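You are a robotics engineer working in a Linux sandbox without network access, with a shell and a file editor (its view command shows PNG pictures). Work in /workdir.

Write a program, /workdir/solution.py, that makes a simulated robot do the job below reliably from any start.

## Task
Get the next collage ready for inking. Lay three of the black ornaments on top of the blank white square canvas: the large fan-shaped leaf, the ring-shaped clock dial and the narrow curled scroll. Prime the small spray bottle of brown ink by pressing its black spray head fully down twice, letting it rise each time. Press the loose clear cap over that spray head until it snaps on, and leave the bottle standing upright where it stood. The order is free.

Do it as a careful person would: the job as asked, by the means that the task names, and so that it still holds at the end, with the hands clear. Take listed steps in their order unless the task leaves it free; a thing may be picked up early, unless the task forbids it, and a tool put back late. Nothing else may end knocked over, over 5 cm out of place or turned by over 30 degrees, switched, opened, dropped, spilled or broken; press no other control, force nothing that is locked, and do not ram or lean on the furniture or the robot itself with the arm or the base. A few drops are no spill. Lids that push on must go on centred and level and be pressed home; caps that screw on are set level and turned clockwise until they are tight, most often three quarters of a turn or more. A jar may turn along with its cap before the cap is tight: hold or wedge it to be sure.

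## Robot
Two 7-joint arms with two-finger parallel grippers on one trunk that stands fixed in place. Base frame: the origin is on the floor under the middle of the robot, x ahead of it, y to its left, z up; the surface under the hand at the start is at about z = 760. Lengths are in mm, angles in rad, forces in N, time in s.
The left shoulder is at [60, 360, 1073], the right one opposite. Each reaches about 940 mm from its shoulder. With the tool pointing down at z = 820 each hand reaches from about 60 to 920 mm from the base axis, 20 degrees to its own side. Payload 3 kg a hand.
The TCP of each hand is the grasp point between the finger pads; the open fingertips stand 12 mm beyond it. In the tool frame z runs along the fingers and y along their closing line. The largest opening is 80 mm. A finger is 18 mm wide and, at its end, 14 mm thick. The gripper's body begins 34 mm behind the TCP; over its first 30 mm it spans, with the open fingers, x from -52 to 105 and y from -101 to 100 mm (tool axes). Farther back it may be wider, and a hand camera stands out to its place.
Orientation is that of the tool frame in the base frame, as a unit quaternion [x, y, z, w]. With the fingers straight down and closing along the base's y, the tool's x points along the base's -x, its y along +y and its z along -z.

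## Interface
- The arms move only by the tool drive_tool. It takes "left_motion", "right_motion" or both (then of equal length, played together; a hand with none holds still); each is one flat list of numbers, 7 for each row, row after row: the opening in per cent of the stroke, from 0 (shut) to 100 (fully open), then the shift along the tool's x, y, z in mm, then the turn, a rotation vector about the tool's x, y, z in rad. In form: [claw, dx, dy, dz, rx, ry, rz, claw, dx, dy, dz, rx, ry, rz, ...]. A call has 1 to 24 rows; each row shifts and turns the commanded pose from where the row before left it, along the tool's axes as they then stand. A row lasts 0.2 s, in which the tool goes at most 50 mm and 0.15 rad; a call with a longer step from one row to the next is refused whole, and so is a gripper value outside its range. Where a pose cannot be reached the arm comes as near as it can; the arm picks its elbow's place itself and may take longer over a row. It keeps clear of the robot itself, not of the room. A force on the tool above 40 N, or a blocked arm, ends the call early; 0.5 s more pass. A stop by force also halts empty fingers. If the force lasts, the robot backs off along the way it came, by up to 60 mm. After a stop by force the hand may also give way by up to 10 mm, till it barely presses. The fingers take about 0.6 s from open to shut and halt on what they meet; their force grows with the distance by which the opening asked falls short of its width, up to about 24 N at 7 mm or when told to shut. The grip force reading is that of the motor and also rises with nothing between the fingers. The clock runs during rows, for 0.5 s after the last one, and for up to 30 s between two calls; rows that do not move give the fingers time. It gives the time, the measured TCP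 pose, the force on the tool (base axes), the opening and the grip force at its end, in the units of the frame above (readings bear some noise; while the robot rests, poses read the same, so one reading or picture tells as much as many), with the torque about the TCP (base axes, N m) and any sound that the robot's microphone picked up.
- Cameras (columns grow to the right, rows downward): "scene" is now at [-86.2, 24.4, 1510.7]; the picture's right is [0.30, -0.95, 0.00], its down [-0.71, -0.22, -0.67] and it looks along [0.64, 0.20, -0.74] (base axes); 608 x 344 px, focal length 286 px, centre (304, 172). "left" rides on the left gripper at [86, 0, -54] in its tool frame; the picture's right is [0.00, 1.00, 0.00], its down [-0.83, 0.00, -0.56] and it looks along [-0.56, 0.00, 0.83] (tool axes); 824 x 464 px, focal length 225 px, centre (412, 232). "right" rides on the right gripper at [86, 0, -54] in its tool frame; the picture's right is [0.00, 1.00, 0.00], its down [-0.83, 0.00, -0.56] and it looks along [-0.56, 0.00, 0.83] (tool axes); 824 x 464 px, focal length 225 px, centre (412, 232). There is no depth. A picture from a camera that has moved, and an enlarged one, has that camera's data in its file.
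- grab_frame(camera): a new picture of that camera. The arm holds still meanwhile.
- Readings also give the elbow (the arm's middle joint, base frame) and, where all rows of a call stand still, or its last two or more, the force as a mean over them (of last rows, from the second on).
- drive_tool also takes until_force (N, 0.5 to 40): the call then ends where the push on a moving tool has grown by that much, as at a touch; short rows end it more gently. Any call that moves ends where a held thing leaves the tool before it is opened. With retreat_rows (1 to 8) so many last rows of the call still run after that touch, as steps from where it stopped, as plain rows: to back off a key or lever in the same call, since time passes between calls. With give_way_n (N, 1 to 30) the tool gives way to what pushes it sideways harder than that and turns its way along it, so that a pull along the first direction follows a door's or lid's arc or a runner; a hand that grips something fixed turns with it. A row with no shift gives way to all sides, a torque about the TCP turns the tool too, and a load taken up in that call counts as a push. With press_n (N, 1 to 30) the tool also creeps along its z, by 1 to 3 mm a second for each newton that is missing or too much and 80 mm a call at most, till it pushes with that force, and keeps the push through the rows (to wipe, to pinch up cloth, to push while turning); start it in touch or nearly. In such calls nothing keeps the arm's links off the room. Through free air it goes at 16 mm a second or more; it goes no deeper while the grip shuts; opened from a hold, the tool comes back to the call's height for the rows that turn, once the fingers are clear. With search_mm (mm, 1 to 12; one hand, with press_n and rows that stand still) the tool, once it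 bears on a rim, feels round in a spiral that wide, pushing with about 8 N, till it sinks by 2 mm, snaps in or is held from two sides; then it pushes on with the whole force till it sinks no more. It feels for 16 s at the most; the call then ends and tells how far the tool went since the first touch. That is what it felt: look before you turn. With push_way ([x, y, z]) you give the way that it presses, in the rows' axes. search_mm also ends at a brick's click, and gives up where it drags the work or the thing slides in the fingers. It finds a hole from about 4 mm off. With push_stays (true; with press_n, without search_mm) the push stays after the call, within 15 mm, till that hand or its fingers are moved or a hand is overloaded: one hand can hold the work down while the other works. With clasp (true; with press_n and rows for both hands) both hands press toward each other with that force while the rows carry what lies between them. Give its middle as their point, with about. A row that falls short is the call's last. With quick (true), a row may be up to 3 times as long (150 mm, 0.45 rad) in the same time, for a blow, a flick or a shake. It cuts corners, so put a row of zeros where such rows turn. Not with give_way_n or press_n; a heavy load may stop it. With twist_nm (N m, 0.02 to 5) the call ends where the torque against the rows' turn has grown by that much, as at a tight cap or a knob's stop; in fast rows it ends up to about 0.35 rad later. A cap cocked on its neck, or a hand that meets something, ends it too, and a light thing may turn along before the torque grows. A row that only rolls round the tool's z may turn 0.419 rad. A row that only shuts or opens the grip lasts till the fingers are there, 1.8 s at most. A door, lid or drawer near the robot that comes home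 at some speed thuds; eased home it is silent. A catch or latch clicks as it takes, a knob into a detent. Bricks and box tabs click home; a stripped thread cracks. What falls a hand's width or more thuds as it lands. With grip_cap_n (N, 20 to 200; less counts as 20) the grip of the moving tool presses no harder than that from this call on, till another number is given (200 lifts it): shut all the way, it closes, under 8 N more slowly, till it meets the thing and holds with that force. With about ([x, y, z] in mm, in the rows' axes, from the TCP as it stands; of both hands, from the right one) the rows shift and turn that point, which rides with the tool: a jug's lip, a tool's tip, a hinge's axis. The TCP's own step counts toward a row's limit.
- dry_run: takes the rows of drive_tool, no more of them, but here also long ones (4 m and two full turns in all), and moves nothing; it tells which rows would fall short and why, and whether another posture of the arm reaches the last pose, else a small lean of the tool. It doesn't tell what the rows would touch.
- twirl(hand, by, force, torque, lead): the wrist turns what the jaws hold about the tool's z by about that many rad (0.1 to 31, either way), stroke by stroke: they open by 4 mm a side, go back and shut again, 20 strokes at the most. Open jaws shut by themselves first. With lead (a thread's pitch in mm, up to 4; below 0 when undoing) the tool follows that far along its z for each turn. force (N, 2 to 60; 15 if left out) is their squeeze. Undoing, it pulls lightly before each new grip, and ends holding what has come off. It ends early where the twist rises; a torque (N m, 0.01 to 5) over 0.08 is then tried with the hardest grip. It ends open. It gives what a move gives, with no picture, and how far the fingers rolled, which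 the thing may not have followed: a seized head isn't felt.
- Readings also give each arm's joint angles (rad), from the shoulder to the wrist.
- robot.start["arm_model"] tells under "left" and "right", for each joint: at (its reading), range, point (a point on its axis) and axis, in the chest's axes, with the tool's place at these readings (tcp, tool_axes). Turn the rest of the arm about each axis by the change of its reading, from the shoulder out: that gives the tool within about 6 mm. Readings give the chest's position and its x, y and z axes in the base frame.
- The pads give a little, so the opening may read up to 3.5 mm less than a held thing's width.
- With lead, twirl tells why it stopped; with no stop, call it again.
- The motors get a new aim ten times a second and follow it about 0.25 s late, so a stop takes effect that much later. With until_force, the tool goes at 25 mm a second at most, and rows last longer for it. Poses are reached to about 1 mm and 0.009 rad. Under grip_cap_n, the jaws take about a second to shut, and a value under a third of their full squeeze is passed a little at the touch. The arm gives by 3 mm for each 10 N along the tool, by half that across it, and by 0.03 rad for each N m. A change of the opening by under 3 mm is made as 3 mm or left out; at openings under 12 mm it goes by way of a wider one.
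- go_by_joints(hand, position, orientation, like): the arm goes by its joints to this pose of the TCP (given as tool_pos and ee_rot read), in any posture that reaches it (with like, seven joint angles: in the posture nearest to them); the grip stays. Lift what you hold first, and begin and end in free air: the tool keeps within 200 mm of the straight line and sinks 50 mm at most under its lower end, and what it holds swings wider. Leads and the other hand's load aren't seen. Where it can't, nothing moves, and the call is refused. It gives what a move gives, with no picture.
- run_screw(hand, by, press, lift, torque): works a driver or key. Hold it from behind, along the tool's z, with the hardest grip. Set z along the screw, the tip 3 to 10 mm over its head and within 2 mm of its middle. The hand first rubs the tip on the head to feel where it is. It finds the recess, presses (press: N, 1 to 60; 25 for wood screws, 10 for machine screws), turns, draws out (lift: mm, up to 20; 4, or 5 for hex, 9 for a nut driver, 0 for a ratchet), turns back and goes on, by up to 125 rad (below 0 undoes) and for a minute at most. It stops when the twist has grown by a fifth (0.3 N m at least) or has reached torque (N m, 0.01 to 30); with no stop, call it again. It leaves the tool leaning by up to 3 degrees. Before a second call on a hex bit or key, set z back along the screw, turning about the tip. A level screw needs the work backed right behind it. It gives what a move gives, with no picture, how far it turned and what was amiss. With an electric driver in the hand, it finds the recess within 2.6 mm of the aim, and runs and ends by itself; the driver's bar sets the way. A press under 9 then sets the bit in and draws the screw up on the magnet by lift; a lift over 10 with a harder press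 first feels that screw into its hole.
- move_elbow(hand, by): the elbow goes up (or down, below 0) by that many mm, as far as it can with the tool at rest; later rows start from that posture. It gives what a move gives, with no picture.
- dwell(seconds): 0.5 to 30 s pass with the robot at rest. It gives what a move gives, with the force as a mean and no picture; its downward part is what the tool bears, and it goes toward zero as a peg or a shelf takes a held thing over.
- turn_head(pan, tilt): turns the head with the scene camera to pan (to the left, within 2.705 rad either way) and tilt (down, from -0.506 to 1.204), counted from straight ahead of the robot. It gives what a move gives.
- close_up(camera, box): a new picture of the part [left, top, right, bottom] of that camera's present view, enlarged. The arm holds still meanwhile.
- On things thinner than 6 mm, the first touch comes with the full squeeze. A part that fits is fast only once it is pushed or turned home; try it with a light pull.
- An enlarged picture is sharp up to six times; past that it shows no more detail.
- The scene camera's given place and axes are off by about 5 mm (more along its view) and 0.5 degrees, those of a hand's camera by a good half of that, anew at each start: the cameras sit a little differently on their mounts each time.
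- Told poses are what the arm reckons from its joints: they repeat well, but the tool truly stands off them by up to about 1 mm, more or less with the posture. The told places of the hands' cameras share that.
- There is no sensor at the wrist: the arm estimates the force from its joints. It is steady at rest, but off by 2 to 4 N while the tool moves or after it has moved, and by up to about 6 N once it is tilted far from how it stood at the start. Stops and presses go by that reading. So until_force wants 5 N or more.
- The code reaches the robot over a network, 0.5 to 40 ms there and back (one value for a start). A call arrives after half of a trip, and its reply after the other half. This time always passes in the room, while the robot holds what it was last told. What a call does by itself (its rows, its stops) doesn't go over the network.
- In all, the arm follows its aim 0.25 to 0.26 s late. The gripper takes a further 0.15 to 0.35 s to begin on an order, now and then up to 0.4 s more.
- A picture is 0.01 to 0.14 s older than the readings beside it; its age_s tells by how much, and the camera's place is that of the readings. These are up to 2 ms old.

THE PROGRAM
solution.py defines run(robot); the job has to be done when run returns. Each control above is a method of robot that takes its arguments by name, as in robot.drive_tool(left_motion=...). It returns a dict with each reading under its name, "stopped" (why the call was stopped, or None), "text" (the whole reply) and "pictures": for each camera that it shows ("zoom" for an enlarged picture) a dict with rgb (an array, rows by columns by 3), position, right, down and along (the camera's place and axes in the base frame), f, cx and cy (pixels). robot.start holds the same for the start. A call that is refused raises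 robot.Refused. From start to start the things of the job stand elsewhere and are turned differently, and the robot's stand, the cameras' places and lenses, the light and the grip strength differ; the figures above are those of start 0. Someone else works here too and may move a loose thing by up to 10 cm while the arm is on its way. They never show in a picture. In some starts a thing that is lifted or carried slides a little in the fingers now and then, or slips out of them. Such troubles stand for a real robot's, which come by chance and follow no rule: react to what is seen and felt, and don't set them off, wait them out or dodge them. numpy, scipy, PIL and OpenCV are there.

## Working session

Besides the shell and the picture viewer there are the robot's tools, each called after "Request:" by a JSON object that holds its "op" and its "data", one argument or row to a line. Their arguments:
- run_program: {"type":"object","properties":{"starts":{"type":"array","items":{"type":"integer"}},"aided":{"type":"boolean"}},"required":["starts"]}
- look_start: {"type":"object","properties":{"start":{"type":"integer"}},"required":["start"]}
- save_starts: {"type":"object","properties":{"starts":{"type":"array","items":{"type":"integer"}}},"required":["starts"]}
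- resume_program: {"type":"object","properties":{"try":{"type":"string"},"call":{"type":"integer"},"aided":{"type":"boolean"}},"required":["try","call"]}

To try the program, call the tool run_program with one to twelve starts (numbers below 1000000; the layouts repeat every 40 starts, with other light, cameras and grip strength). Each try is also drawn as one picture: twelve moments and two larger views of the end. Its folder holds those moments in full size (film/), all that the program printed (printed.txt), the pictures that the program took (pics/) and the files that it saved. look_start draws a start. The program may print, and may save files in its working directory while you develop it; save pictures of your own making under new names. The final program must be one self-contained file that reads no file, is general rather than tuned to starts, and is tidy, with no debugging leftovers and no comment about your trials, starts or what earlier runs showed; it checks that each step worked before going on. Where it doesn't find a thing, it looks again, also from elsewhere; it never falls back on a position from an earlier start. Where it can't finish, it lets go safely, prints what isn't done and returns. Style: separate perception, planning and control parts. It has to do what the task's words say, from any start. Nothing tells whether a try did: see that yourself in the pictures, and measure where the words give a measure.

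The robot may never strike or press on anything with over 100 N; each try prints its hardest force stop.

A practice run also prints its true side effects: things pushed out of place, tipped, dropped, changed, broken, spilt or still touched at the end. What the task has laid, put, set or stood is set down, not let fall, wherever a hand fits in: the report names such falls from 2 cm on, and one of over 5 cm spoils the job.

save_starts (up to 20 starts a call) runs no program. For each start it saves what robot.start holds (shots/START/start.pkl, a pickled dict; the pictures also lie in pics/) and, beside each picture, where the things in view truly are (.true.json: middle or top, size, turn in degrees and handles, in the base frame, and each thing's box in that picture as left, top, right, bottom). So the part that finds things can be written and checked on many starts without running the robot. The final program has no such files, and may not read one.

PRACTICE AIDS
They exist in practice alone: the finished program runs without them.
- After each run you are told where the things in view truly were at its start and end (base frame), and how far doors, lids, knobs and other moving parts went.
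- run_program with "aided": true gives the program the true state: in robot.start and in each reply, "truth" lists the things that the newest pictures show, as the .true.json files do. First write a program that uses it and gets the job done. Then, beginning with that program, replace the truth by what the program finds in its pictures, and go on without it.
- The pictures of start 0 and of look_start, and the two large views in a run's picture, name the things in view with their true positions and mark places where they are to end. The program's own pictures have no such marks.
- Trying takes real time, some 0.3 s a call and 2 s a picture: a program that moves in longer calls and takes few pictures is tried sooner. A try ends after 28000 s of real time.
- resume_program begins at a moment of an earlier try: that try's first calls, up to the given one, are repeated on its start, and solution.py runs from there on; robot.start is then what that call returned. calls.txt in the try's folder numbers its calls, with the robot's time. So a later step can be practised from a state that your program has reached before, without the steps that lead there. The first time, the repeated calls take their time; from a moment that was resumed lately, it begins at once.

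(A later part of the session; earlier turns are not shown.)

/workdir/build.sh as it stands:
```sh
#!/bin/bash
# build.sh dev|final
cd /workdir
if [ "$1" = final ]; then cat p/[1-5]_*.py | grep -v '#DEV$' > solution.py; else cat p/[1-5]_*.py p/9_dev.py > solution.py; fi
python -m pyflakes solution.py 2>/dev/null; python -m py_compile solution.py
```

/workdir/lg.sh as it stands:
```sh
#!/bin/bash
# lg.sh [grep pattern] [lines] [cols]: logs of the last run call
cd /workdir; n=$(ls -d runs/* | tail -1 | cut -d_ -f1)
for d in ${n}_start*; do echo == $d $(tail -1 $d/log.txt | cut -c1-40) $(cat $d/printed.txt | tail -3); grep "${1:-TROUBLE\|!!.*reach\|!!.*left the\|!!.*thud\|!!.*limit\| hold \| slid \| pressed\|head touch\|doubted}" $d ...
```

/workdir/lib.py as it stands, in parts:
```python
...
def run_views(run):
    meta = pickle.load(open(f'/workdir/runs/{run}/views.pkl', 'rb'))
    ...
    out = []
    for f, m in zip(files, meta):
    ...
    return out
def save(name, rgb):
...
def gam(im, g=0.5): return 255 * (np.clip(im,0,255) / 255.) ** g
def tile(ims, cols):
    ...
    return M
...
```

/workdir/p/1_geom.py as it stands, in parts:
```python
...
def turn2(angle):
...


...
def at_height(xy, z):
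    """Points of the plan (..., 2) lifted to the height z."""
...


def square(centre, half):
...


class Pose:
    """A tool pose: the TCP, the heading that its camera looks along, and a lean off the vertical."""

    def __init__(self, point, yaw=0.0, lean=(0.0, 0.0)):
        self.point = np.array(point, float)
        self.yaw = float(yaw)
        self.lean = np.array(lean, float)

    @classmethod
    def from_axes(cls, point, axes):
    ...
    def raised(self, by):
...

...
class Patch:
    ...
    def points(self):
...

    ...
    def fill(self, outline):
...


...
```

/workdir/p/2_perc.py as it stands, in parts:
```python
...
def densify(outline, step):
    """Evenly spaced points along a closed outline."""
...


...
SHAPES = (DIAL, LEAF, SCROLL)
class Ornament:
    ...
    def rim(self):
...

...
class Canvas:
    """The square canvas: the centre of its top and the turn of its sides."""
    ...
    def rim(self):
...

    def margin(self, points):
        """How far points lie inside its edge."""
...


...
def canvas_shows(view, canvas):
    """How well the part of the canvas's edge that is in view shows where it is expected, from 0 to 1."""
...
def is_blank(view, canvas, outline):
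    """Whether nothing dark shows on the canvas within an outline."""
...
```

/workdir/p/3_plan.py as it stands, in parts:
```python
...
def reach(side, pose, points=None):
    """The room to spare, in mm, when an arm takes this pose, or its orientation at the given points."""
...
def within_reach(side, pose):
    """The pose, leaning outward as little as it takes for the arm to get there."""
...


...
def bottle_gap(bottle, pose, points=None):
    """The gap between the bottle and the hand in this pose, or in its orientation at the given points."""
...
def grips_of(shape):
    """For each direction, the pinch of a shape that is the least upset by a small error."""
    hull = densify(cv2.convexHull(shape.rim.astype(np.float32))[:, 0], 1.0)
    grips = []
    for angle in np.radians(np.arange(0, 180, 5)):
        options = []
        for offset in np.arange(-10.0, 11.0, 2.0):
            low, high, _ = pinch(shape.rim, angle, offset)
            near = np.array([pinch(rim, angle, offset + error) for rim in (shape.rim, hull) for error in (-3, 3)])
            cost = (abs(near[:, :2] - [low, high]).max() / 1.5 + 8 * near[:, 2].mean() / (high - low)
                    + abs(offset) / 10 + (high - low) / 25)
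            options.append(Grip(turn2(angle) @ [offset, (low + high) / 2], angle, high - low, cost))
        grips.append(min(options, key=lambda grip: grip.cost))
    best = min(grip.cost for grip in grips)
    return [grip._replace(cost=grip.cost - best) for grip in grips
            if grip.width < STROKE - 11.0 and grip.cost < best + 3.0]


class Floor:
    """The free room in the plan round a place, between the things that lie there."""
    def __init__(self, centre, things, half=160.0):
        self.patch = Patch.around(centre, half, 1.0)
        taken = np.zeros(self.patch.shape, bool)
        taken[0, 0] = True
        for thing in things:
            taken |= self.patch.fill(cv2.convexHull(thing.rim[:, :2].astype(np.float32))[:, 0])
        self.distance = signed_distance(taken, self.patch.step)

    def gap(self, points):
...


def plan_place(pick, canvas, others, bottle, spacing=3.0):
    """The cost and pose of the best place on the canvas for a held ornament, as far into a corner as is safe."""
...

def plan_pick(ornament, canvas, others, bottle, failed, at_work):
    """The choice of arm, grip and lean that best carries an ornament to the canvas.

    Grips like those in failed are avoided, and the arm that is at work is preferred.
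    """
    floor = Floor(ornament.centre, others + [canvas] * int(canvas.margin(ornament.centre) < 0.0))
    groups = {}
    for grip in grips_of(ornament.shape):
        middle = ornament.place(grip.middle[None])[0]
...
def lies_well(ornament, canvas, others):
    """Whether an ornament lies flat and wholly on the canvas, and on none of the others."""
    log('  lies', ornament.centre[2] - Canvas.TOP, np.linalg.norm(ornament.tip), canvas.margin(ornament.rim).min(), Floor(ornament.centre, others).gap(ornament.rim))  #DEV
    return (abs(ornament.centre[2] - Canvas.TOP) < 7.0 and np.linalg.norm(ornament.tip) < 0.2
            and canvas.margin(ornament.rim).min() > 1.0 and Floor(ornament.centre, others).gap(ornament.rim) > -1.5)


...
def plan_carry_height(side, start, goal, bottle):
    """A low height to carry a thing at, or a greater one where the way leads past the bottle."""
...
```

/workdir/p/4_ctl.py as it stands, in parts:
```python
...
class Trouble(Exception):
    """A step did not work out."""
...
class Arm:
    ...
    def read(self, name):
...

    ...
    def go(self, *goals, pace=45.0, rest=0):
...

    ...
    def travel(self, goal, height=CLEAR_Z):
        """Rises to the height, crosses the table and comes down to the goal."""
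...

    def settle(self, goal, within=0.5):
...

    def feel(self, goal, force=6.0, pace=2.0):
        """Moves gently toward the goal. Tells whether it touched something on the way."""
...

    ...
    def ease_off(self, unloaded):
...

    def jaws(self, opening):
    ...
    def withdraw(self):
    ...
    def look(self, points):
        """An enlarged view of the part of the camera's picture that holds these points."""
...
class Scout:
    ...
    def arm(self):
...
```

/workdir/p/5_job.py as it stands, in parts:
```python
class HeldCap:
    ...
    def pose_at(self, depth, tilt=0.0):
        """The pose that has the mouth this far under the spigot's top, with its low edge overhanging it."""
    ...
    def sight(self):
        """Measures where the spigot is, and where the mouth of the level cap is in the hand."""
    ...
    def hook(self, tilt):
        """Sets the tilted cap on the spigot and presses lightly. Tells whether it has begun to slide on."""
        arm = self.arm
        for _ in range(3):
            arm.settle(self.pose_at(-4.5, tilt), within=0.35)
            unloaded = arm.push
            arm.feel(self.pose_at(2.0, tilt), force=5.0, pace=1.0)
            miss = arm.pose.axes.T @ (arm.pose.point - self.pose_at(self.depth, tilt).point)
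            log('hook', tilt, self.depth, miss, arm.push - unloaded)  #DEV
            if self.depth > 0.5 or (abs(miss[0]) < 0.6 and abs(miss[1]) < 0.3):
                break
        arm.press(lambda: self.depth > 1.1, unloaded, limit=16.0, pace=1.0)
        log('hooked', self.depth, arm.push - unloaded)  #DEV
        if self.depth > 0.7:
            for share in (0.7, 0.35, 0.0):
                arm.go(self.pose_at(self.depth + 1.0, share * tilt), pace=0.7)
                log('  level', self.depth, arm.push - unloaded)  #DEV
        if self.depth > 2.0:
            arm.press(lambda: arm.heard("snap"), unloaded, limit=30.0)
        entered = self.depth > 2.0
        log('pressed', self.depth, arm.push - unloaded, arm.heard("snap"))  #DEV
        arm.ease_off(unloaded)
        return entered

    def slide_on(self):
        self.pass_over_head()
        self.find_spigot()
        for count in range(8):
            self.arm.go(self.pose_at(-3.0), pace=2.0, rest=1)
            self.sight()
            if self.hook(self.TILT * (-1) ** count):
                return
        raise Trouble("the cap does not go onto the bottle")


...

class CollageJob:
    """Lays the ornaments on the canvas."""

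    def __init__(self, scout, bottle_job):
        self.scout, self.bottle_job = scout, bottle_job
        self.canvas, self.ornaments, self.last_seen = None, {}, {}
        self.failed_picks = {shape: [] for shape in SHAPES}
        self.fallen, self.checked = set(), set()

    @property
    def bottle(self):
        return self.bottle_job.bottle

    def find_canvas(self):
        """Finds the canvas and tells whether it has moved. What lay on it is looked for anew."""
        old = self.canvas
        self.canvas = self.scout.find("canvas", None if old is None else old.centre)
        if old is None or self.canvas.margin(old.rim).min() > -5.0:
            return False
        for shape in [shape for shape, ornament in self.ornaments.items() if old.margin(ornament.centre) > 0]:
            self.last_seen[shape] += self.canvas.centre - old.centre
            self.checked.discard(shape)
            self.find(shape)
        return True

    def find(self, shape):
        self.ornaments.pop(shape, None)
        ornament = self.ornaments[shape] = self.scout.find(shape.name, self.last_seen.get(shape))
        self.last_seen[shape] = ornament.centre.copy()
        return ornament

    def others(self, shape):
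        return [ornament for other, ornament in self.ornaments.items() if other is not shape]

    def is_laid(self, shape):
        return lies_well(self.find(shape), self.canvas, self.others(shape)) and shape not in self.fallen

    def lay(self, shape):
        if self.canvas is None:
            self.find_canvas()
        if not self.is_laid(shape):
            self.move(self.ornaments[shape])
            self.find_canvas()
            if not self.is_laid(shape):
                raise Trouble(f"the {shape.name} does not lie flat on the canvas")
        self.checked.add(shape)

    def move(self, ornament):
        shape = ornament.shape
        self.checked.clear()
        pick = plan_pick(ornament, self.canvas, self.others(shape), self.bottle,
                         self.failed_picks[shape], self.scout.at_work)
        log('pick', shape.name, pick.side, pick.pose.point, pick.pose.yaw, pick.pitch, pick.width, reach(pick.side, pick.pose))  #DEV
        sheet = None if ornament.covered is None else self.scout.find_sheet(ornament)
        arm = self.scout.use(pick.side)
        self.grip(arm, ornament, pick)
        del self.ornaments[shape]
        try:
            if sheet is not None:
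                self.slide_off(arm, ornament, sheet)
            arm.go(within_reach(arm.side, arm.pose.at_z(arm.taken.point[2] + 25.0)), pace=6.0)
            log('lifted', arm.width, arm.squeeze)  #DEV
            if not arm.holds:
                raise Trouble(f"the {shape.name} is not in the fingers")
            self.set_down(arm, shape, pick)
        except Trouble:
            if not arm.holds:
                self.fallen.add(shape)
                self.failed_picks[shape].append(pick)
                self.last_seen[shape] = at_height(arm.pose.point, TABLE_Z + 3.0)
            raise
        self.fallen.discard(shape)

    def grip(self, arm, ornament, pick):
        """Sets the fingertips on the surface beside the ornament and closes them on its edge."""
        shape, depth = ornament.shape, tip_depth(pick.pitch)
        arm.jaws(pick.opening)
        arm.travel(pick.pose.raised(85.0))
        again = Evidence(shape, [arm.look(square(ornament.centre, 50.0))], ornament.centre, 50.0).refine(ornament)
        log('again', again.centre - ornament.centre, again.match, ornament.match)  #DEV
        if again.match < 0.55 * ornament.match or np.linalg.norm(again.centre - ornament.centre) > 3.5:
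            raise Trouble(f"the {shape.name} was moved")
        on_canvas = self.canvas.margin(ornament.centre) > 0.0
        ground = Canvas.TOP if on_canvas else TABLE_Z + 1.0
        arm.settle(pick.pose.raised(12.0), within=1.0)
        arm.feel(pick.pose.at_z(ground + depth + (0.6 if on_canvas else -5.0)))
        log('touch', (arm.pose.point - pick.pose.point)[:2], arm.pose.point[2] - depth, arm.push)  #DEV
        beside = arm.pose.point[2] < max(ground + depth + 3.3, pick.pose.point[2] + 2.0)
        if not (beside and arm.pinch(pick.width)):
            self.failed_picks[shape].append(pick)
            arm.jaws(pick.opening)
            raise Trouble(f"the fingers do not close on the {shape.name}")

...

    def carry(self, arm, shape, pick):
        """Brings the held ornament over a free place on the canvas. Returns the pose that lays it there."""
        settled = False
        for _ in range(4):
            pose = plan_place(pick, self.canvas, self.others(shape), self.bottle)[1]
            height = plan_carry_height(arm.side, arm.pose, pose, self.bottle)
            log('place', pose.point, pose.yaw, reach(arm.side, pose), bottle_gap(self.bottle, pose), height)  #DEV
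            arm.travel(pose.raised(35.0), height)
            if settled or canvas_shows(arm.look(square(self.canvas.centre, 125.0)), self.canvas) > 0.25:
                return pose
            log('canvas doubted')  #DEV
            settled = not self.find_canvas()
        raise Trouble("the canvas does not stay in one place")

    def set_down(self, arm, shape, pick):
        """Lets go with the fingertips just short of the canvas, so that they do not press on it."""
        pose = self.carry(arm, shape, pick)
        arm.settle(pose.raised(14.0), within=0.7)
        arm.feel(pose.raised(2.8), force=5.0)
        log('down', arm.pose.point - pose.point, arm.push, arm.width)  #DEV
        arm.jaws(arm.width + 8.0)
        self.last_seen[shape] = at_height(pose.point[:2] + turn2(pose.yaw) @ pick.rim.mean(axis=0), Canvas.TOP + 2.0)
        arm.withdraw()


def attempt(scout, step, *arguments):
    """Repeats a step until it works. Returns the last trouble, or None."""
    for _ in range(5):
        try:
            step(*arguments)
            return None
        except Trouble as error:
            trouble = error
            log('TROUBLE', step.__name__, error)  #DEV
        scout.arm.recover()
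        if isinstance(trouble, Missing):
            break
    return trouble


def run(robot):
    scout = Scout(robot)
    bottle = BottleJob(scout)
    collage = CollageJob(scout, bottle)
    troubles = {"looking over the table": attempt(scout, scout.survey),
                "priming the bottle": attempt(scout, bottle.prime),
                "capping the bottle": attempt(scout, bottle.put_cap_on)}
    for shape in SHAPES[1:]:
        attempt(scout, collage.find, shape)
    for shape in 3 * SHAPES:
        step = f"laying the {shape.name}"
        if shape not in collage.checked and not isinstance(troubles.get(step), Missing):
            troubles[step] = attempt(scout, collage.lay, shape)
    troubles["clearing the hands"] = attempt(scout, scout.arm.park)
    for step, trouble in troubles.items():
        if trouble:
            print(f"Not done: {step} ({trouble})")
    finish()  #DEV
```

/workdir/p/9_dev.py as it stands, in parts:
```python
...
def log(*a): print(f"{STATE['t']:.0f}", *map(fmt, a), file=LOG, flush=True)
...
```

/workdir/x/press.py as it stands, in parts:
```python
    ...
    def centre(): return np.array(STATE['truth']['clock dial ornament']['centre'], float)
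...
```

```bash
cd /workdir; python - <<'E'
def sub(f,a,b):
    s=open(f).read(); assert s.count(a)==1,(f,a,s.count(a)); open(f,'w').write(s.replace(a,b))
G,P,L,C,J=['p/'+n for n in ('1_geom.py','2_perc.py','3_plan.py','4_ctl.py','5_job.py')]
sub(G,'''class Pose:
''','''def hull(points):
    return cv2.convexHull(points[:, :2].astype(np.float32))[:, 0]


class Pose:
''')
sub(L,'''    hull = densify(cv2.convexHull(shape.rim.astype(np.float32))[:, 0], 1.0)
''','''    convex = densify(hull(shape.rim), 1.0)
''')
sub(L,'for rim in (shape.rim, hull)','for rim in (shape.rim, convex)')
sub(L,'self.patch.fill(cv2.convexHull(thing.rim[:, :2].astype(np.float32))[:, 0])','self.patch.fill(hull(thing.rim))')
sub(L,'''    return (abs(ornament.centre[2] - Canvas.TOP) < 7.0 and np.linalg.norm(ornament.tip) < 0.2
            and canvas.margin(ornament.rim).min() > 1.0 and Floor(ornament.centre, others).gap(ornament.rim) > -1.5)
''','''    lower = [other for other in others if other.centre[2] < ornament.centre[2]]
    return (abs(ornament.centre[2] - Canvas.TOP) < 7.0 and np.linalg.norm(ornament.tip) < 0.2
            and canvas.margin(ornament.rim).min() > 1.0 and Floor(ornament.centre, lower).gap(ornament.rim) > -1.5)
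''')
sub(L,'''def plan_pick(''','''def placed_rim(pick, pose):
    """Where the rim of the held ornament lies in the plan when the hand has this pose."""
    return pose.point[:2] + pick.rim @ turn2(pose.yaw).T


def plan_pick(''')
s=open(J).read()
a=s.index('class CollageJob:'); b=s.index('    def move(self, ornament):')
s=s[:a]+'''class CollageJob:
    """Lays the ornaments on the canvas."""

    def __init__(self, scout, bottle_job):
        self.scout, self.bottle_job = scout, bottle_job
        self.canvas, self.ornaments, self.last_seen = None, {}, {}
        self.failed_picks = {shape: [] for shape in SHAPES}
        self.fallen, self.reviewed = set(), False

    @property
    def bottle(self):
        return self.bottle_job.bottle

    def find(self, shape):
        self.ornaments.pop(shape, None)
        self.ornaments[shape] = self.scout.find(shape.name, self.last_seen.pop(shape, None))
        self.last_seen[shape] = self.ornaments[shape].centre

    def review(self, held=None):
        """Finds the canvas anew, and the ornaments that were last seen on it."""
        old = self.canvas
        self.canvas = self.scout.find("canvas", None if old is None else old.centre)
        for shape, place in list(self.last_seen.items()):
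            if old is not None and shape is not held and old.margin(place) > -20.0:
                self.last_seen[shape] = place + self.canvas.centre - old.centre
                with suppress(Missing):
                    self.find(shape)
        self.reviewed = True

    def others(self, shape):
        return [ornament for other, ornament in self.ornaments.items() if other is not shape]

    def is_laid(self, shape):
        return (self.reviewed and shape in self.ornaments and shape not in self.fallen
                and lies_well(self.ornaments[shape], self.canvas, self.others(shape)))

    def lay(self, shape):
        if not self.reviewed:
            self.review()
        self.find(shape)
        if not self.is_laid(shape):
            self.move(self.ornaments[shape])
            self.review()
        if not self.is_laid(shape):
            raise Trouble(f"the {shape.name} does not lie flat on the canvas")

'''+s[b:]
a=s.index('    def carry(self'); b=s.index('def attempt(')
s=s[:a]+'''    def carry(self, arm, shape, pick):
        """Brings the held ornament over a place on the canvas that shows blank. Returns the pose that lays it there."""
        for _ in range(3):
            pose = plan_place(pick, self.canvas, self.others(shape), self.bottle)[1]
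            log('place', pose.point, pose.yaw, reach(arm.side, pose), bottle_gap(self.bottle, pose))  #DEV
            arm.travel(within_reach(arm.side, pose.raised(90.0)), plan_carry_height(arm.side, arm.pose, pose, self.bottle))
            view = arm.look(square(self.canvas.centre, 110.0))
            log('  shows', canvas_shows(view, self.canvas))  #DEV
            if canvas_shows(view, self.canvas) > 0.25 and is_blank(view, self.canvas, hull(placed_rim(pick, pose))):
                return pose
            log('canvas doubted')  #DEV
            self.review(held=shape)
        pose = plan_place(pick, self.canvas, self.others(shape), self.bottle)[1]
        arm.travel(pose.raised(35.0))
        return pose

    def set_down(self, arm, shape, pick):
        """Lets go with the fingertips just short of the canvas, so that they do not press on it."""
        pose = self.carry(arm, shape, pick)
        self.reviewed = False
        arm.go(pose.raised(25.0), pace=25.0)
        arm.settle(pose.raised(14.0), within=0.7)
        arm.feel(pose.raised(2.8), force=5.0)
        log('down', arm.pose.point - pose.point, arm.push, arm.width)  #DEV
        arm.jaws(arm.width + 8.0)
        self.last_seen[shape] = at_height(placed_rim(pick, pose).mean(axis=0), Canvas.TOP + 2.0)
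        arm.withdraw()


'''+s[b:]
open(J,'w').write(s)
sub(J,'        self.checked.clear()\n','        self.reviewed = False\n')
sub(J,'np.linalg.norm(again.centre - ornament.centre) > 3.5','np.linalg.norm((again.centre - ornament.centre)[:2]) > 3.5')
sub(J,'''        if shape not in collage.checked and not isinstance(troubles.get(step), Missing):
            troubles[step] = attempt(scout, collage.lay, shape)
''','''        if not collage.is_laid(shape) and not isinstance(troubles.get(step), Missing):
            troubles[step] = attempt(scout, collage.lay, shape)
''')
E
sed -n '/^def attempt/,$p' p/5_job.py
```

```text
def attempt(scout, step, *arguments):
    """Repeats a step until it works. Returns the last trouble, or None."""
    for _ in range(5):
        try:
            step(*arguments)
            return None
        except Trouble as error:
            trouble = error
            log('TROUBLE', step.__name__, error)  #DEV
        scout.arm.recover()
        if isinstance(trouble, Missing):
            break
    return trouble


def run(robot):
    scout = Scout(robot)
    bottle = BottleJob(scout)
    collage = CollageJob(scout, bottle)
    troubles = {"looking over the table": attempt(scout, scout.survey),
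                "priming the bottle": attempt(scout, bottle.prime),
                "capping the bottle": attempt(scout, bottle.put_cap_on)}
    for shape in SHAPES[1:]:
        attempt(scout, collage.find, shape)
    for shape in 3 * SHAPES:
        step = f"laying the {shape.name}"
        if not collage.is_laid(shape) and not isinstance(troubles.get(step), Missing):
            troubles[step] = attempt(scout, collage.lay, shape)
    troubles["clearing the hands"] = attempt(scout, scout.arm.park)
    for step, trouble in troubles.items():
        if trouble:
            print(f"Not done: {step} ({trouble})")
    finish()  #DEV
```

```bash
cd /workdir; python - <<'E'
def sub(f,a,b):
    s=open(f).read(); assert s.count(a)==1,(f,a,s.count(a)); open(f,'w').write(s.replace(a,b))
G,P,L,C,J=['p/'+n for n in ('1_geom.py','2_perc.py','3_plan.py','4_ctl.py','5_job.py')]
sub(J,'self.scout.find(shape.name, self.last_seen.pop(shape, None))','self.scout.find(shape.name, self.last_seen.get(shape))')
sub(J,'''                self.last_seen[shape] = place + self.canvas.centre - old.centre
                with suppress(Missing):
                    self.find(shape)
''','''                self.last_seen[shape] = place + self.canvas.centre - old.centre
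                try:
                    self.find(shape)
                except Missing:
                    del self.last_seen[shape]
''')
s=open(J).read()
a=s.index('    def carry(self'); b=s.index('def attempt(')
s=s[:a]+'''    def carry(self, arm, shape, pick):
        """Brings the held ornament over a free place on the canvas. Returns the pose that lays it there."""
        pose = plan_place(pick, self.canvas, self.others(shape), self.bottle)[1]
        log('place', pose.point, pose.yaw, reach(arm.side, pose), bottle_gap(self.bottle, pose))  #DEV
        arm.travel(within_reach(arm.side, pose.raised(90.0)), plan_carry_height(arm.side, arm.pose, pose, self.bottle))
        return pose

    def set_down(self, arm, shape, pick):
        """Lets go with the fingertips just short of the canvas, so that they do not press on it."""
        pose = self.carry(arm, shape, pick)
        view = arm.look(square(self.canvas.centre, 110.0))
        log('  shows', canvas_shows(view, self.canvas))  #DEV
        if canvas_shows(view, self.canvas) < 0.25 or not is_blank(view, self.canvas, hull(placed_rim(pick, pose))):
            log('canvas doubted')  #DEV
            self.review(held=shape)
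            self.reviewed = False
            pose = self.carry(arm, shape, pick)
        arm.go(pose.raised(20.0), pace=25.0)
        arm.settle(pose.raised(14.0), within=0.7)
        arm.feel(pose.raised(2.8), force=5.0)
        log('down', arm.pose.point - pose.point, arm.push, arm.width)  #DEV
        arm.jaws(arm.width + 8.0)
        self.last_seen[shape] = at_height(placed_rim(pick, pose).mean(axis=0), Canvas.TOP + 2.0)
        arm.withdraw()


'''+s[b:]
open(J,'w').write(s)
sub(J,'''            self.review(held=shape)
            self.reviewed = False
''','''            self.review(held=shape)
''')
sub(J,'''        self.reviewed = True
''','''        self.reviewed = held is None
''')
sub(J,'''        if not collage.is_laid(shape) and not isinstance(troubles.get(step), Missing):
''','''        if collage.is_laid(shape):
            troubles[step] = None
        elif not isinstance(troubles.get(step), Missing):
''')
sub(J,'''        for count in range(8):
            self.arm.go(self.pose_at(-3.0), pace=2.0, rest=1)
            self.sight()
            if self.hook(self.TILT * (-1) ** count):
                return
        raise''','''        for count in range(12):
            self.arm.go(self.pose_at(-3.0), pace=2.0, rest=1)
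            self.sight()
            with suppress(Trouble):
                self.hook(self.TILT * (-1) ** count)
            if self.depth > 2.0:
                return
            if not self.arm.holds:
                break
        raise''')
sub(J,'''presses lightly. Tells whether it has begun to slide on."""''','''presses lightly and, if it begins to slide on, presses it home."""''')
sub(J,'''Sets the tilted cap on the spigot and presses lightly and,''','''Sets the tilted cap on the spigot, presses lightly and,''')
sub(J,'''        entered = self.depth > 2.0
''','')
sub(J,'''        arm.ease_off(unloaded)
        return entered
''','''        arm.ease_off(unloaded)
''')
E
sed -n '/def hook/,/^class BottleJob/p' p/5_job.py; grep -h "pressed\|  level" runs/03[0-3]*/log.txt | grep pressed | awk '{print $3}' | sort -n | tr '\n' ' '
```

```text
    def hook(self, tilt):
        """Sets the tilted cap on the spigot, presses lightly and, if it begins to slide on, presses it home."""
        arm = self.arm
        for _ in range(3):
            arm.settle(self.pose_at(-4.5, tilt), within=0.35)
            unloaded = arm.push
            arm.feel(self.pose_at(2.0, tilt), force=5.0, pace=1.0)
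            miss = arm.pose.axes.T @ (arm.pose.point - self.pose_at(self.depth, tilt).point)
            log('hook', tilt, self.depth, miss, arm.push - unloaded)  #DEV
            if self.depth > 0.5 or (abs(miss[0]) < 0.6 and abs(miss[1]) < 0.3):
                break
        arm.press(lambda: self.depth > 1.1, unloaded, limit=16.0, pace=1.0)
        log('hooked', self.depth, arm.push - unloaded)  #DEV
        if self.depth > 0.7:
            for share in (0.7, 0.35, 0.0):
                arm.go(self.pose_at(self.depth + 1.0, share * tilt), pace=0.7)
                log('  level', self.depth, arm.push - unloaded)  #DEV
        if self.depth > 2.0:
            arm.press(lambda: arm.heard("snap"), unloaded, limit=30.0)
        log('pressed', self.depth, arm.push - unloaded, arm.heard("snap"))  #DEV
        arm.ease_off(unloaded)

    def slide_on(self):
        self.pass_over_head()
        self.find_spigot()
        for count in range(12):
            self.arm.go(self.pose_at(-3.0), pace=2.0, rest=1)
            self.sight()
            with suppress(Trouble):
                self.hook(self.TILT * (-1) ** count)
            if self.depth > 2.0:
                return
            if not self.arm.holds:
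                break
        raise Trouble("the cap does not go onto the bottle")


class BottleJob:
-0.75 -0.70 -0.31 -0.20 0.30 0.50 0.50 1.20 6.80 7.19 7.30 7.50 7.59 7.60 7.60 7.60 7.60 7.61 7.70 7.80 7.80 7.80 7.81 7.90 7.90 8.60 
```

```bash
cd /workdir; ./build.sh dev && echo ok
```

```text
ok
```

Request:
{"op": "run_program", "data": {
  "starts": [11,13,56,41,42,44],
  "aided": true
}}

```text
start 11: the program ran to its end; ended at 670 s after 413 calls; force stops 0; side effects: none; picture: runs/034_start11/film.png
truly, at the start (base frame, mm): acanthus leaf ornament middle [682.0, 22.0, 764.0], turned -90.0 degrees; blank canvas middle [295.0, 219.0, 768.0], turned -96.0 degrees; clock dial ornament middle [780.0, 51.0, 775.0], turned -67.0 degrees; scroll ornament middle [700.0, -58.0, 763.0], turned -90.0 degrees; brown ink mister spray head middle [420.0, -170.0, 859.0], slid to -0.0 (shut 0.0, open 5.0); brown ink mister pump collar middle [420.0, -170.0, 806.0], turned -90.0 degrees; paper violet middle [558.0, 242.0, 789.0], turned -90.0 degrees; paper violet middle [616.0, 228.0, 789.0], turned -90.0 degrees; paper violet middle [593.0, 271.0, 789.0], turned -90.0 degrees; paper violet middle [556.0, 298.0, 789.0], turned -90.0 degrees; trinket dish middle [593.0, 271.0, 782.0], turned -90.0 degrees; pressed sisal pad middle [593.0, 271.0, 774.0], turned -90.0 degrees; paper violet middle [639.0, 276.0, 789.0], turned -90.0 degrees; paper violet middle [604.0, 316.0, 789.0], turned -90.0 degrees; teal ink mister spray head middle [580.0, -480.0, 859.0], slid to -0.0 (shut 0.0, open 5.0); teal ink mister clear overcap middle [580.0, -480.0, 856.0], turned -90.0 degrees
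truly, at the end (base frame, mm): acanthus leaf ornament middle [338.0, 246.0, 779.0], turned -160.0 degrees; blank canvas middle [295.0, 219.0, 768.0], turned -96.0 degrees; clock dial ornament middle [329.0, 179.0, 778.0], turned -81.0 degrees; scroll ornament middle [279.0, 184.0, 779.0], turned -174.0 degrees; brown ink mister pump collar middle [418.0, -171.0, 806.0], turned -90.0 degrees
truly, parts that move: brown ink mister spray head slides from 0 (shut) to 5 (open) mm: -0 at the start, -0 to 5 on the way, -0 at the end; teal ink mister spray head slides from 0 (shut) to 5 (open) mm: -0 at the start, -0 to -0 on the way, -0 at the end; water mister spray head slides from 0 (shut) to 5 (open) mm: -0 at the start, -0 to -0 on the way, -0 at the end

start 13: the program ran to its end; ended at 404 s after 270 calls; force stops 0; side effects: none; picture: runs/034_start13/film.png
truly, at the start (base frame, mm): acanthus leaf ornament middle [682.0, 122.0, 764.0], turned -90.0 degrees; blank canvas middle [315.0, 333.0, 768.0], turned -130.0 degrees; clock dial ornament middle [592.0, 175.0, 763.0], turned -8.0 degrees; scroll ornament middle [700.0, 42.0, 763.0], turned -90.0 degrees; brown ink mister spray head middle [420.0, -70.0, 859.0], slid to -0.0 (shut 0.0, open 5.0); brown ink mister pump collar middle [420.0, -70.0, 806.0], turned -90.0 degrees; keyhole ornament middle [650.0, -150.0, 763.0], turned -90.0 degrees; filigree diamond ornament middle [650.0, -210.0, 762.0], turned -90.0 degrees; paper violet middle [558.0, 342.0, 789.0], turned -90.0 degrees; teal ink mister spray head middle [580.0, -380.0, 859.0], slid to -0.0 (shut 0.0, open 5.0); teal ink mister clear overcap middle [580.0, -380.0, 856.0], turned -90.0 degrees; paper violet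 middle [615.0, 328.0, 789.0], turned -90.0 degrees; paper violet middle [593.0, 372.0, 789.0], turned -90.0 degrees; brown ink mister middle [420.0, -70.0, 797.0], turned -90.0 degrees; paper violet middle [556.0, 398.0, 789.0], turned -90.0 degrees; teal ink mister pump collar middle [580.0, -380.0, 806.0], turned -90.0 degrees
truly, at the end (base frame, mm): acanthus leaf ornament middle [326.0, 281.0, 779.0], turned 167.0 degrees; blank canvas middle [315.0, 333.0, 768.0], turned -130.0 degrees; clock dial ornament middle [366.0, 338.0, 778.0], turned -4.0 degrees; scroll ornament middle [330.0, 382.0, 779.0], turned -87.0 degrees; brown ink mister spray head middle [420.0, -72.0, 859.0], slid to -0.0 (shut 0.0, open 5.0); brown ink mister pump collar middle [420.0, -72.0, 806.0], turned -90.0 degrees
truly, parts that move: brown ink mister spray head slides from 0 (shut) to 5 (open) mm: -0 at the start, -0 to 5 on the way, -0 at the end; teal ink mister spray head slides from 0 (shut) to 5 (open) mm: -0 at the start, -0 to -0 on the way, -0 at the end; water mister spray head slides from 0 (shut) to 5 (open) mm: -0 at the start, -0 to -0 on the way, -0 at the end

start 56: the program ran to its end; ended at 529 s after 332 calls; force stops 0; side effects: none; picture: runs/034_start56/film.png
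truly, at the start (base frame, mm): acanthus leaf ornament middle [782.0, 22.0, 764.0], turned -90.0 degrees; blank canvas middle [425.0, 241.0, 768.0], turned -117.0 degrees; clock dial ornament middle [645.0, -148.0, 762.0], turned -142.0 degrees; scroll ornament middle [800.0, -58.0, 763.0], turned -90.0 degrees; brown ink mister spray head middle [520.0, -170.0, 859.0], slid to -0.0 (shut 0.0, open 5.0); brown ink mister pump collar middle [520.0, -170.0, 806.0], turned -90.0 degrees; brown ink mister clear overcap middle [490.0, -270.0, 775.0], turned -90.0 degrees; paper violet middle [658.0, 242.0, 789.0], turned -90.0 degrees; brown ink mister middle [520.0, -170.0, 797.0], turned -90.0 degrees; paper violet middle [656.0, 298.0, 789.0], turned -90.0 degrees; paper violet middle [693.0, 271.0, 789.0], turned -90.0 degrees; paper violet middle [716.0, 228.0, 789.0], turned -90.0 degrees; trinket dish middle [693.0, 271.0, 782.0], turned -90.0 degrees; pressed sisal pad middle [693.0, 271.0, 774.0], turned -90.0 degrees; paper violet middle [704.0, 316.0, 789.0], turned -90.0 degrees; teal ink mister spray head middle [680.0, -480.0, 859.0], slid to -0.0 (shut 0.0, open 5.0)
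truly, at the end (base frame, mm): acanthus leaf ornament middle [375.0, 229.0, 779.0], turned -172.0 degrees; blank canvas middle [425.0, 241.0, 768.0], turned -117.0 degrees; clock dial ornament middle [473.0, 254.0, 778.0], turned -142.0 degrees; scroll ornament middle [442.0, 178.0, 779.0], turned -53.0 degrees; brown ink mister spray head middle [518.0, -168.0, 859.0], slid to -0.0 (shut 0.0, open 5.0); brown ink mister pump collar middle [518.0, -168.0, 806.0], turned -91.0 degrees
truly, parts that move: brown ink mister spray head slides from 0 (shut) to 5 (open) mm: -0 at the start, -0 to 5 on the way, -0 at the end; teal ink mister spray head slides from 0 (shut) to 5 (open) mm: -0 at the start, -0 to -0 on the way, -0 at the end

start 41: the program ran to its end; ended at 396 s after 273 calls; force stops 0; side effects: none; picture: runs/034_start41/film.png
truly, at the start (base frame, mm): acanthus leaf ornament middle [682.0, 122.0, 764.0], turned -90.0 degrees; blank canvas middle [364.0, 106.0, 768.0], turned -139.0 degrees; clock dial ornament middle [609.0, 204.0, 762.0], turned 49.0 degrees; scroll ornament middle [700.0, 42.0, 763.0], turned -90.0 degrees; brown ink mister spray head middle [420.0, -70.0, 859.0], slid to -0.0 (shut 0.0, open 5.0); brown ink mister pump collar middle [420.0, -70.0, 806.0], turned -90.0 degrees; teal ink mister spray head middle [580.0, -380.0, 859.0], slid to -0.0 (shut 0.0, open 5.0); teal ink mister clear overcap middle [580.0, -380.0, 856.0], turned -90.0 degrees; teal ink mister pump collar middle [580.0, -380.0, 806.0], turned -90.0 degrees; teal ink mister middle [580.0, -380.0, 797.0], turned -90.0 degrees; filigree diamond ornament middle [650.0, -210.0, 762.0], turned -90.0 degrees; paper violet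 middle [558.0, 342.0, 789.0], turned -90.0 degrees; keyhole ornament middle [650.0, -150.0, 763.0], turned -90.0 degrees; paper violet middle [616.0, 328.0, 789.0], turned -90.0 degrees; paper violet middle [593.0, 371.0, 789.0], turned -90.0 degrees; paper violet middle [556.0, 398.0, 789.0], turned -90.0 degrees
truly, at the end (base frame, mm): acanthus leaf ornament middle [314.0, 114.0, 779.0], turned 164.0 degrees; blank canvas middle [364.0, 106.0, 768.0], turned -139.0 degrees; clock dial ornament middle [415.0, 101.0, 778.0], turned 57.0 degrees; scroll ornament middle [382.0, 162.0, 779.0], turned -114.0 degrees; brown ink mister spray head middle [419.0, -72.0, 859.0], slid to -0.0 (shut 0.0, open 5.0); brown ink mister pump collar middle [419.0, -72.0, 806.0], turned -90.0 degrees
truly, parts that move: brown ink mister spray head slides from 0 (shut) to 5 (open) mm: -0 at the start, -0 to 5 on the way, -0 at the end; teal ink mister spray head slides from 0 (shut) to 5 (open) mm: -0 at the start, -0 to -0 on the way, -0 at the end; water mister spray head slides from 0 (shut) to 5 (open) mm: -0 at the start, -0 to -0 on the way, -0 at the end

start 42: the program ran to its end; ended at 421 s after 280 calls; force stops 0; side effects: none; picture: runs/034_start42/film.png
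truly, at the start (base frame, mm): acanthus leaf ornament middle [682.0, 122.0, 764.0], turned -90.0 degrees; blank canvas middle [292.0, -9.0, 768.0], turned 163.0 degrees; clock dial ornament middle [606.0, 66.0, 763.0], turned -33.0 degrees; scroll ornament middle [700.0, 42.0, 763.0], turned -90.0 degrees; brown ink mister spray head middle [420.0, -70.0, 859.0], slid to -0.0 (shut 0.0, open 5.0); brown ink mister pump collar middle [420.0, -70.0, 806.0], turned -90.0 degrees; teal ink mister spray head middle [580.0, -380.0, 859.0], slid to -0.0 (shut 0.0, open 5.0); teal ink mister clear overcap middle [580.0, -380.0, 856.0], turned -90.0 degrees; teal ink mister pump collar middle [580.0, -380.0, 806.0], turned -90.0 degrees; paper violet middle [558.0, 342.0, 789.0], turned -90.0 degrees; paper violet middle [616.0, 328.0, 789.0], turned -90.0 degrees; paper violet middle [593.0, 371.0, 789.0], turned -90.0 degrees; trinket dish middle [593.0, 371.0, 782.0], turned -90.0 degrees; pressed sisal pad middle [593.0, 371.0, 774.0], turned -90.0 degrees; paper violet middle [639.0, 376.0, 789.0], turned -90.0 degrees; teal ink mister middle [580.0, -380.0, 797.0], turned -90.0 degrees
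truly, at the end (base frame, mm): acanthus leaf ornament middle [262.0, 30.0, 779.0], turned 1.0 degrees; blank canvas middle [292.0, -9.0, 768.0], turned 163.0 degrees; clock dial ornament middle [336.0, 14.0, 778.0], turned -28.0 degrees; scroll ornament middle [318.0, -61.0, 779.0], turned -53.0 degrees; brown ink mister pump collar middle [418.0, -72.0, 806.0], turned -90.0 degrees
truly, parts that move: brown ink mister spray head slides from 0 (shut) to 5 (open) mm: -0 at the start, -0 to 5 on the way, -0 at the end; teal ink mister spray head slides from 0 (shut) to 5 (open) mm: -0 at the start, -0 to -0 on the way, -0 at the end; water mister spray head slides from 0 (shut) to 5 (open) mm: -0 at the start, -0 to -0 on the way, -0 at the end

start 44: the program ran to its end; ended at 431 s after 306 calls; force stops 0; side effects: none; picture: runs/034_start44/film.png
truly, at the start (base frame, mm): acanthus leaf ornament middle [682.0, 122.0, 764.0], turned -90.0 degrees; blank canvas middle [334.0, 102.0, 768.0], turned 2.0 degrees; clock dial ornament middle [662.0, 187.0, 763.0], turned 11.0 degrees; scroll ornament middle [700.0, 42.0, 763.0], turned -90.0 degrees; brown ink mister pump collar middle [420.0, -70.0, 806.0], turned -90.0 degrees; paper violet middle [616.0, 328.0, 789.0], turned -90.0 degrees; paper violet middle [558.0, 342.0, 789.0], turned -90.0 degrees; paper violet middle [593.0, 371.0, 789.0], turned -90.0 degrees; paper violet middle [639.0, 376.0, 789.0], turned -90.0 degrees; trinket dish middle [593.0, 371.0, 782.0], turned -90.0 degrees; pressed sisal pad middle [593.0, 371.0, 774.0], turned -90.0 degrees; paper violet middle [556.0, 398.0, 789.0], turned -90.0 degrees; paper violet middle [604.0, 416.0, 789.0],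 turned -90.0 degrees; cloud cut-out middle [688.0, 332.0, 760.0], turned -90.0 degrees; teal ink mister spray head middle [580.0, -380.0, 859.0], slid to -0.0 (shut 0.0, open 5.0); teal ink mister clear overcap middle [580.0, -380.0, 856.0], turned -90.0 degrees
truly, at the end (base frame, mm): acanthus leaf ornament middle [364.0, 141.0, 779.0], turned -61.0 degrees; blank canvas middle [334.0, 102.0, 768.0], turned 2.0 degrees; clock dial ornament middle [371.0, 68.0, 778.0], turned 10.0 degrees; scroll ornament middle [286.0, 137.0, 779.0], turned -118.0 degrees; brown ink mister pump collar middle [418.0, -69.0, 806.0], turned -91.0 degrees
truly, parts that move: teal ink mister spray head slides from 0 (shut) to 5 (open) mm: -0 at the start, -0 to -0 on the way, -0 at the end; water mister spray head slides from 0 (shut) to 5 (open) mm: -0 at the start, -0 to -0 on the way, -0 at the end; brown ink mister spray head slides from 0 (shut) to 5 (open) mm: -0 at the start, -0 to 5 on the way, -0 at the end
```

```bash
cd /workdir; ./lg.sh "TROUBLE\|!!.*reach\|!!.*left the\|!!.*thud\|!!.*limit\| hold \| slid \| pressed\|head touch\|doubted\|blank\|shows" 40 120
```

```text
== runs/034_start11 670 end
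167 pressed 7.80 21.90 True
257    !! left (779 50.20 775.30) stopped in row 2 (left hand): the held thing left the tool; the commanded pose is now 
257 hold 693 ((599.45 -107.17 775.41) (0.13 -0.27) (35.93 31.37))
276 slid 1.00 (-0.29 -0.40 -0.44) (-0.04 -0.17) 0.15 None
290   shows 0.67
290   blank 2457.25 0.00 (137.42 141.85 155.87)
336   shows 0.62
336   blank 3053.50 13.50 (91.66 154.64 170.28)
336 canvas doubted
427 TROUBLE lay the fingers do not close on the scroll
493 TROUBLE lay the fingers do not close on the scroll
562 TROUBLE lay the fingers do not close on the scroll
626    !! left (704.70 -43.70 779.60) stopped in row 1 (left hand): the held thing left the tool; the commanded pose is 
633   shows 0.80
633   blank 1242.25 0.00 (140.91 146.06 154.12)
== runs/034_start13 404 end
158 pressed 7.50 15.20 True
248   shows 0.76
248   blank 2642.75 0.00 (128.14 130.90 142.83)
296   shows 0.67
296   blank 3056.75 3.75 (126.21 133.89 148.82)
352   shows 0.69
352   blank 1238.00 109.25 (22.14 27.46 147.09)
352 canvas doubted
== runs/034_start41 396 end
162 pressed 10.20 21.40 True
252   shows 0.70
252   blank 2643.25 0.00 (115.52 122.19 154.20)
295   shows 0.60
295   blank 3046.00 169.25 (17.72 39.77 133.09)
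295 canvas doubted
359   shows 0.67
359   blank 1224.25 0.00 (145.43 156.94 173.93)
== runs/034_start42 421 end
169 pressed 7.60 15.70 True
257    !! left (606.80 64.90 777.80) stopped in row 1 (left hand): the held thing left the tool; the commanded pose is n
262   shows 0.63
262   blank 2642.00 0.00 (114.56 117.36 132.47)
304    !! left (398.50 16.40 909.90) stopped in row 12 (left hand): the held thing left the tool; the commanded pose is 
306   shows 0.52
306   blank 3059.25 442.50 (9.30 13.89 123.48)
306 canvas doubted
376   shows 0.66
376   blank 1231.75 0.00 (119.06 122.92 139.03)
== runs/034_start44 431 end
169 pressed 0.50 19.10 False
195 pressed 7.90 17.60 True
288   shows 0.68
288   blank 2644.00 0.00 (116.66 121.76 136.90)
326   shows 0.51
326   blank 3071.25 128.75 (22.56 137.97 172.80)
326 canvas doubted
393   shows 0.53
393   blank 1226.75 0.00 (124.49 128.90 152.53)
== runs/034_start56 529 end
192 pressed -0.09 17.10 False
218 pressed 7.80 17.40 True
342   shows 0.71
342   blank 2643.00 0.00 (156.18 161.68 173.09)
402   shows 0.68
402   blank 3053.00 39.25 (16.85 108.77 146.39)
402 canvas doubted
482   shows 0.78
482   blank 1233.50 0.00 (100.97 104.93 138.19)
```

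```bash
cd /workdir; cat > t9.py <<'E'
from lib import *
ims=[]
for r,t in (('11',336),('13',352),('41',295),('42',306),('44',326),('56',402)):
    V=run_views('034_start'+r); v=min(V,key=lambda v:abs(v.t-t)); ims.append(cv2.resize(gam(v.rgb,0.8),(440,248),interpolation=cv2.INTER_AREA))
save('v/a.png',tile(ims,3))
E
python t9.py; grep -v "covered\|lies" runs/034_start11/log.txt | awk '$1>395 && $1<640' | grep -v "glance\|ornament dial\|ornament leaf\|canvas" | cut -c1-150
```

```text
414 again (-1.76 -1.57 0) 0.81 0.75
418 touch (0.19 -0.16) 762.86 1.50
419   pinch 25.99 24.60 0.00 763.70 0.90
421   pinch 22.79 22.50 0.00 765.90 6.20
422   pinch 19.59 19.80 0.30 766.10 5.70
424   pinch 16.39 17.00 1.20 766.20 5.50
425   pinch 13.19 13.10 0.10 766.30 5.50
427 TROUBLE lay the fingers do not close on the scroll
433    [truth] scroll ornament (697 -56 763) -> (695 -64 763) 0
463 ornament scroll ((696.94 -63.12 762.93) (0.80 -0.37) 0.71) (true (695 -64 763) -74 0)
463 pick scroll left (694.79 -64.38 774.05) 4.73 0.10 61.57 25.76
482 again (-1.08 -0.63 0) 0.75 0.71
486 touch (1.11 -0.02) 762.76 0.80
487   pinch 63.17 63.00 0.00 763.60 0.20
489   pinch 59.97 59.10 0.10 763.70 0.00
490   pinch 56.77 57.00 0.10 763.70 -0.20
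491   pinch 53.57 52.20 0.10 763.70 -0.40
493 TROUBLE lay the fingers do not close on the scroll
499    [truth] scroll ornament (695 -64 763) -> (702 -45 763) 0
530 ornament scroll ((703.48 -44.46 762.62) (1.26 2.70) 0.73) (true (702 -45 763) -34 0)
530 pick scroll left (703.66 -46.83 773.67) -2.52 0.10 24.39 46.09
550 again (-1.15 -1.23 0) 0.74 0.73
554 touch (0.14 -0.07) 762.96 0.80
556   pinch 25.99 26.00 0.10 763.80 0.50
557   pinch 22.79 22.30 0.60 764.90 4.00
558   pinch 19.59 19.80 0.60 765.40 3.80
560   pinch 16.39 16.80 0.80 766.10 5.00
561   pinch 13.19 12.90 0.00 766.20 5.50
562 TROUBLE lay the fingers do not close on the scroll
600 ornament scroll ((706.68 -42.84 762.31) (-0.80 0.23) 0.71) (true (705 -44 763) -26 0)
600 pick scroll left (704.30 -43.61 773.47) 5.54 -0.10 61.57 58.65
619 again (-1.65 -1.28 0) 0.77 0.71
623 touch (1 -0.89) 762.76 -0.20
624   pinch 63.17 61.90 0.40 763.70 -1.00
625   pinch 59.97 60.00 36.60 763.70 -0.80
626    !! left (704.70 -43.70 779.60) stopped in row 1 (left hand): the held thing left the tool; the commanded pose is now the measured one ()
627 lifted 60.00 36.50
627 place (281.79 185.14 790.14) 2.97 28.48 224.52
633    [truth] scroll ornament (705 -44 763) -> (279 184 868) 0
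633   shows 0.80
633   blank 1242.25 0.00 (140.91 146.06 154.12)
636 down (-0.09 -0.64 2.16) 0.00 60.00
```

View /workdir/v/a.png

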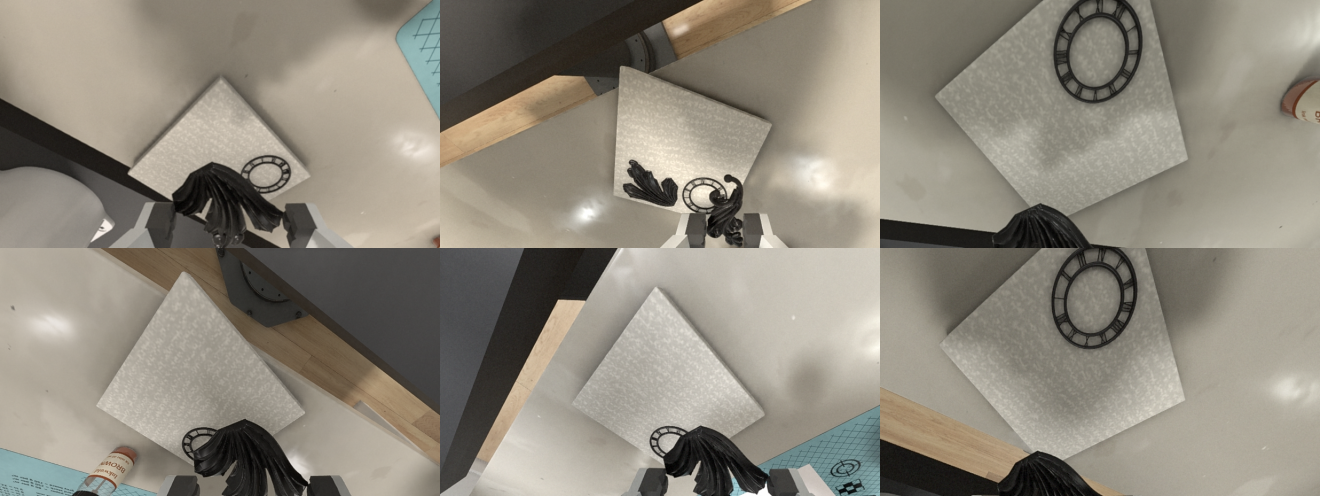

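```bash
cd /workdir; grep -v "covered\|lies" runs/034_start11/log.txt | awk '$1>170 && $1<416' | grep -v "glance\|canvas\|pinch" | cut -c1-150; grep calib runs/034_start11/log.txt
```

```text
171    [truth] brown ink mister clear overcap (421 -171 866) -> (418 -171 856) 0
171 still bottle ((2.36 (-1.40 -0.60)) (0.02 (76.20 -20.60)))
171 search leaf ((0.66 (681 29)) (0.36 (201 96)) (0.35 (604 -542)))
186 ornament leaf ((681.84 28.08 762.26) (-1.02 0.91) 0.82) (true (682 22 764) -90 0)
186 search scroll ((0.62 (701 -56)) (0.41 (616 -538)) (0.39 (814 -79)))
200 ornament scroll ((701.60 -56.91 762.23) (0.75 1.13) 0.77) (true (700 -58 763) -90 0)
213 search dial ((0.28 (783 44)) (0.21 (836 -339)) (0.19 (558 -158)))
239 ornament dial ((779.10 50.36 775.03) (-3.66 21.40) 0.66) (true (780 51 775) -67 23)
239 pick dial left (779.10 50.35 785.83) 0.09 0.00 57.58 19.46
250 again (-0.34 0.26 0.21) 0.56 0.66
255 touch (1 -0.75) 762.90 0.80
257    !! left (779 50.20 775.30) stopped in row 2 (left hand): the held thing left the tool; the commanded pose is now the measured one ()
257 hold 693 ((599.45 -107.17 775.41) (0.13 -0.27) (35.93 31.37))
276    [truth] acanthus leaf ornament (682 22 764) -> (671 25 764) 0
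276    [truth] clock dial ornament (780 51 775) -> (816 81 777) 11
276    [truth] scroll ornament (700 -58 763) -> (696 -55 763) 0
276 slid 1.00 (-0.29 -0.40 -0.44) (-0.04 -0.17) 0.15 None
286 lifted 55.90 36.00
286 place (329.52 179.12 789.30) 0.00 46.59 235.49
290    [truth] clock dial ornament (816 81 777) -> (329 180 873) 13
290   shows 0.67
290   blank 2457.25 0.00 (137.42 141.85 155.87)
294 down (0.18 -0.22 2.80) 0.80 55.90
300    [truth] clock dial ornament (329 180 873) -> (329 179 778) 0
307 ornament dial ((329.05 179.41 776.72) (0.38 -1.17) 0.78) (true (329 179 778) -81 0)
317 ornament leaf ((669.13 30.65 761.70) (-2.51 1.89) 0.84) (true (671 26 764) -87 0)
317 pick leaf left (669.91 30.99 771.46) 5.12 0.00 62.68 106.66
323 again (0.21 0.25 0) 0.83 0.84
327 touch (0.19 -0.59) 762.50 0.60
332 lifted 62.60 22.80
332 place (342.70 248.12 789.30) 3.84 26.04 296.15
336    [truth] acanthus leaf ornament (671 26 764) -> (336 246 869) 0
336   shows 0.62
336   blank 3053.50 13.50 (91.66 154.64 170.28)
339    [truth] acanthus leaf ornament (336 246 869) -> (295 207 995) 0
342    [truth] acanthus leaf ornament (295 207 995) -> (342 102 925) 0
344    [truth] acanthus leaf ornament (342 102 925) -> (264 88 926) 0
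346    [truth] acanthus leaf ornament (264 88 926) -> (421 117 925) 0
346 ornament dial ((329.07 179.24 777.03) (-0.97 -0.31) 0.79) (true (329 179 778) -81 0)
346 place (343.70 248.12 789.30) 3.84 26.97 295.98
355 down (0.50 0.28 3.10) 0.30 62.60
363    [truth] acanthus leaf ornament (421 117 925) -> (338 246 779) 0
370 ornament leaf ((342.44 249.15 777.38) (0.24 1) 0.89) (true (338 246 779) -160 0)
377 ornament dial ((329.09 179.13 776.92) (-0.56 -0.78) 0.79) (true (329 179 778) -81 0)
394 ornament scroll ((698.52 -54.59 762.53) (-0.26 0.65) 0.75) (true (697 -56 763) -84 0)
394 pick scroll left (696.81 -56.24 773.68) 6.02 -0.10 24.39 57.60
414 again (-1.76 -1.57 0) 0.81 0.75
18 calib (-4.56 -0.65 -2.52 -0 0.01 -0.01) 3901 0.16
52 calib (-0.72 0.53 -2.38 0 0.01 0) 4533 0.15
```

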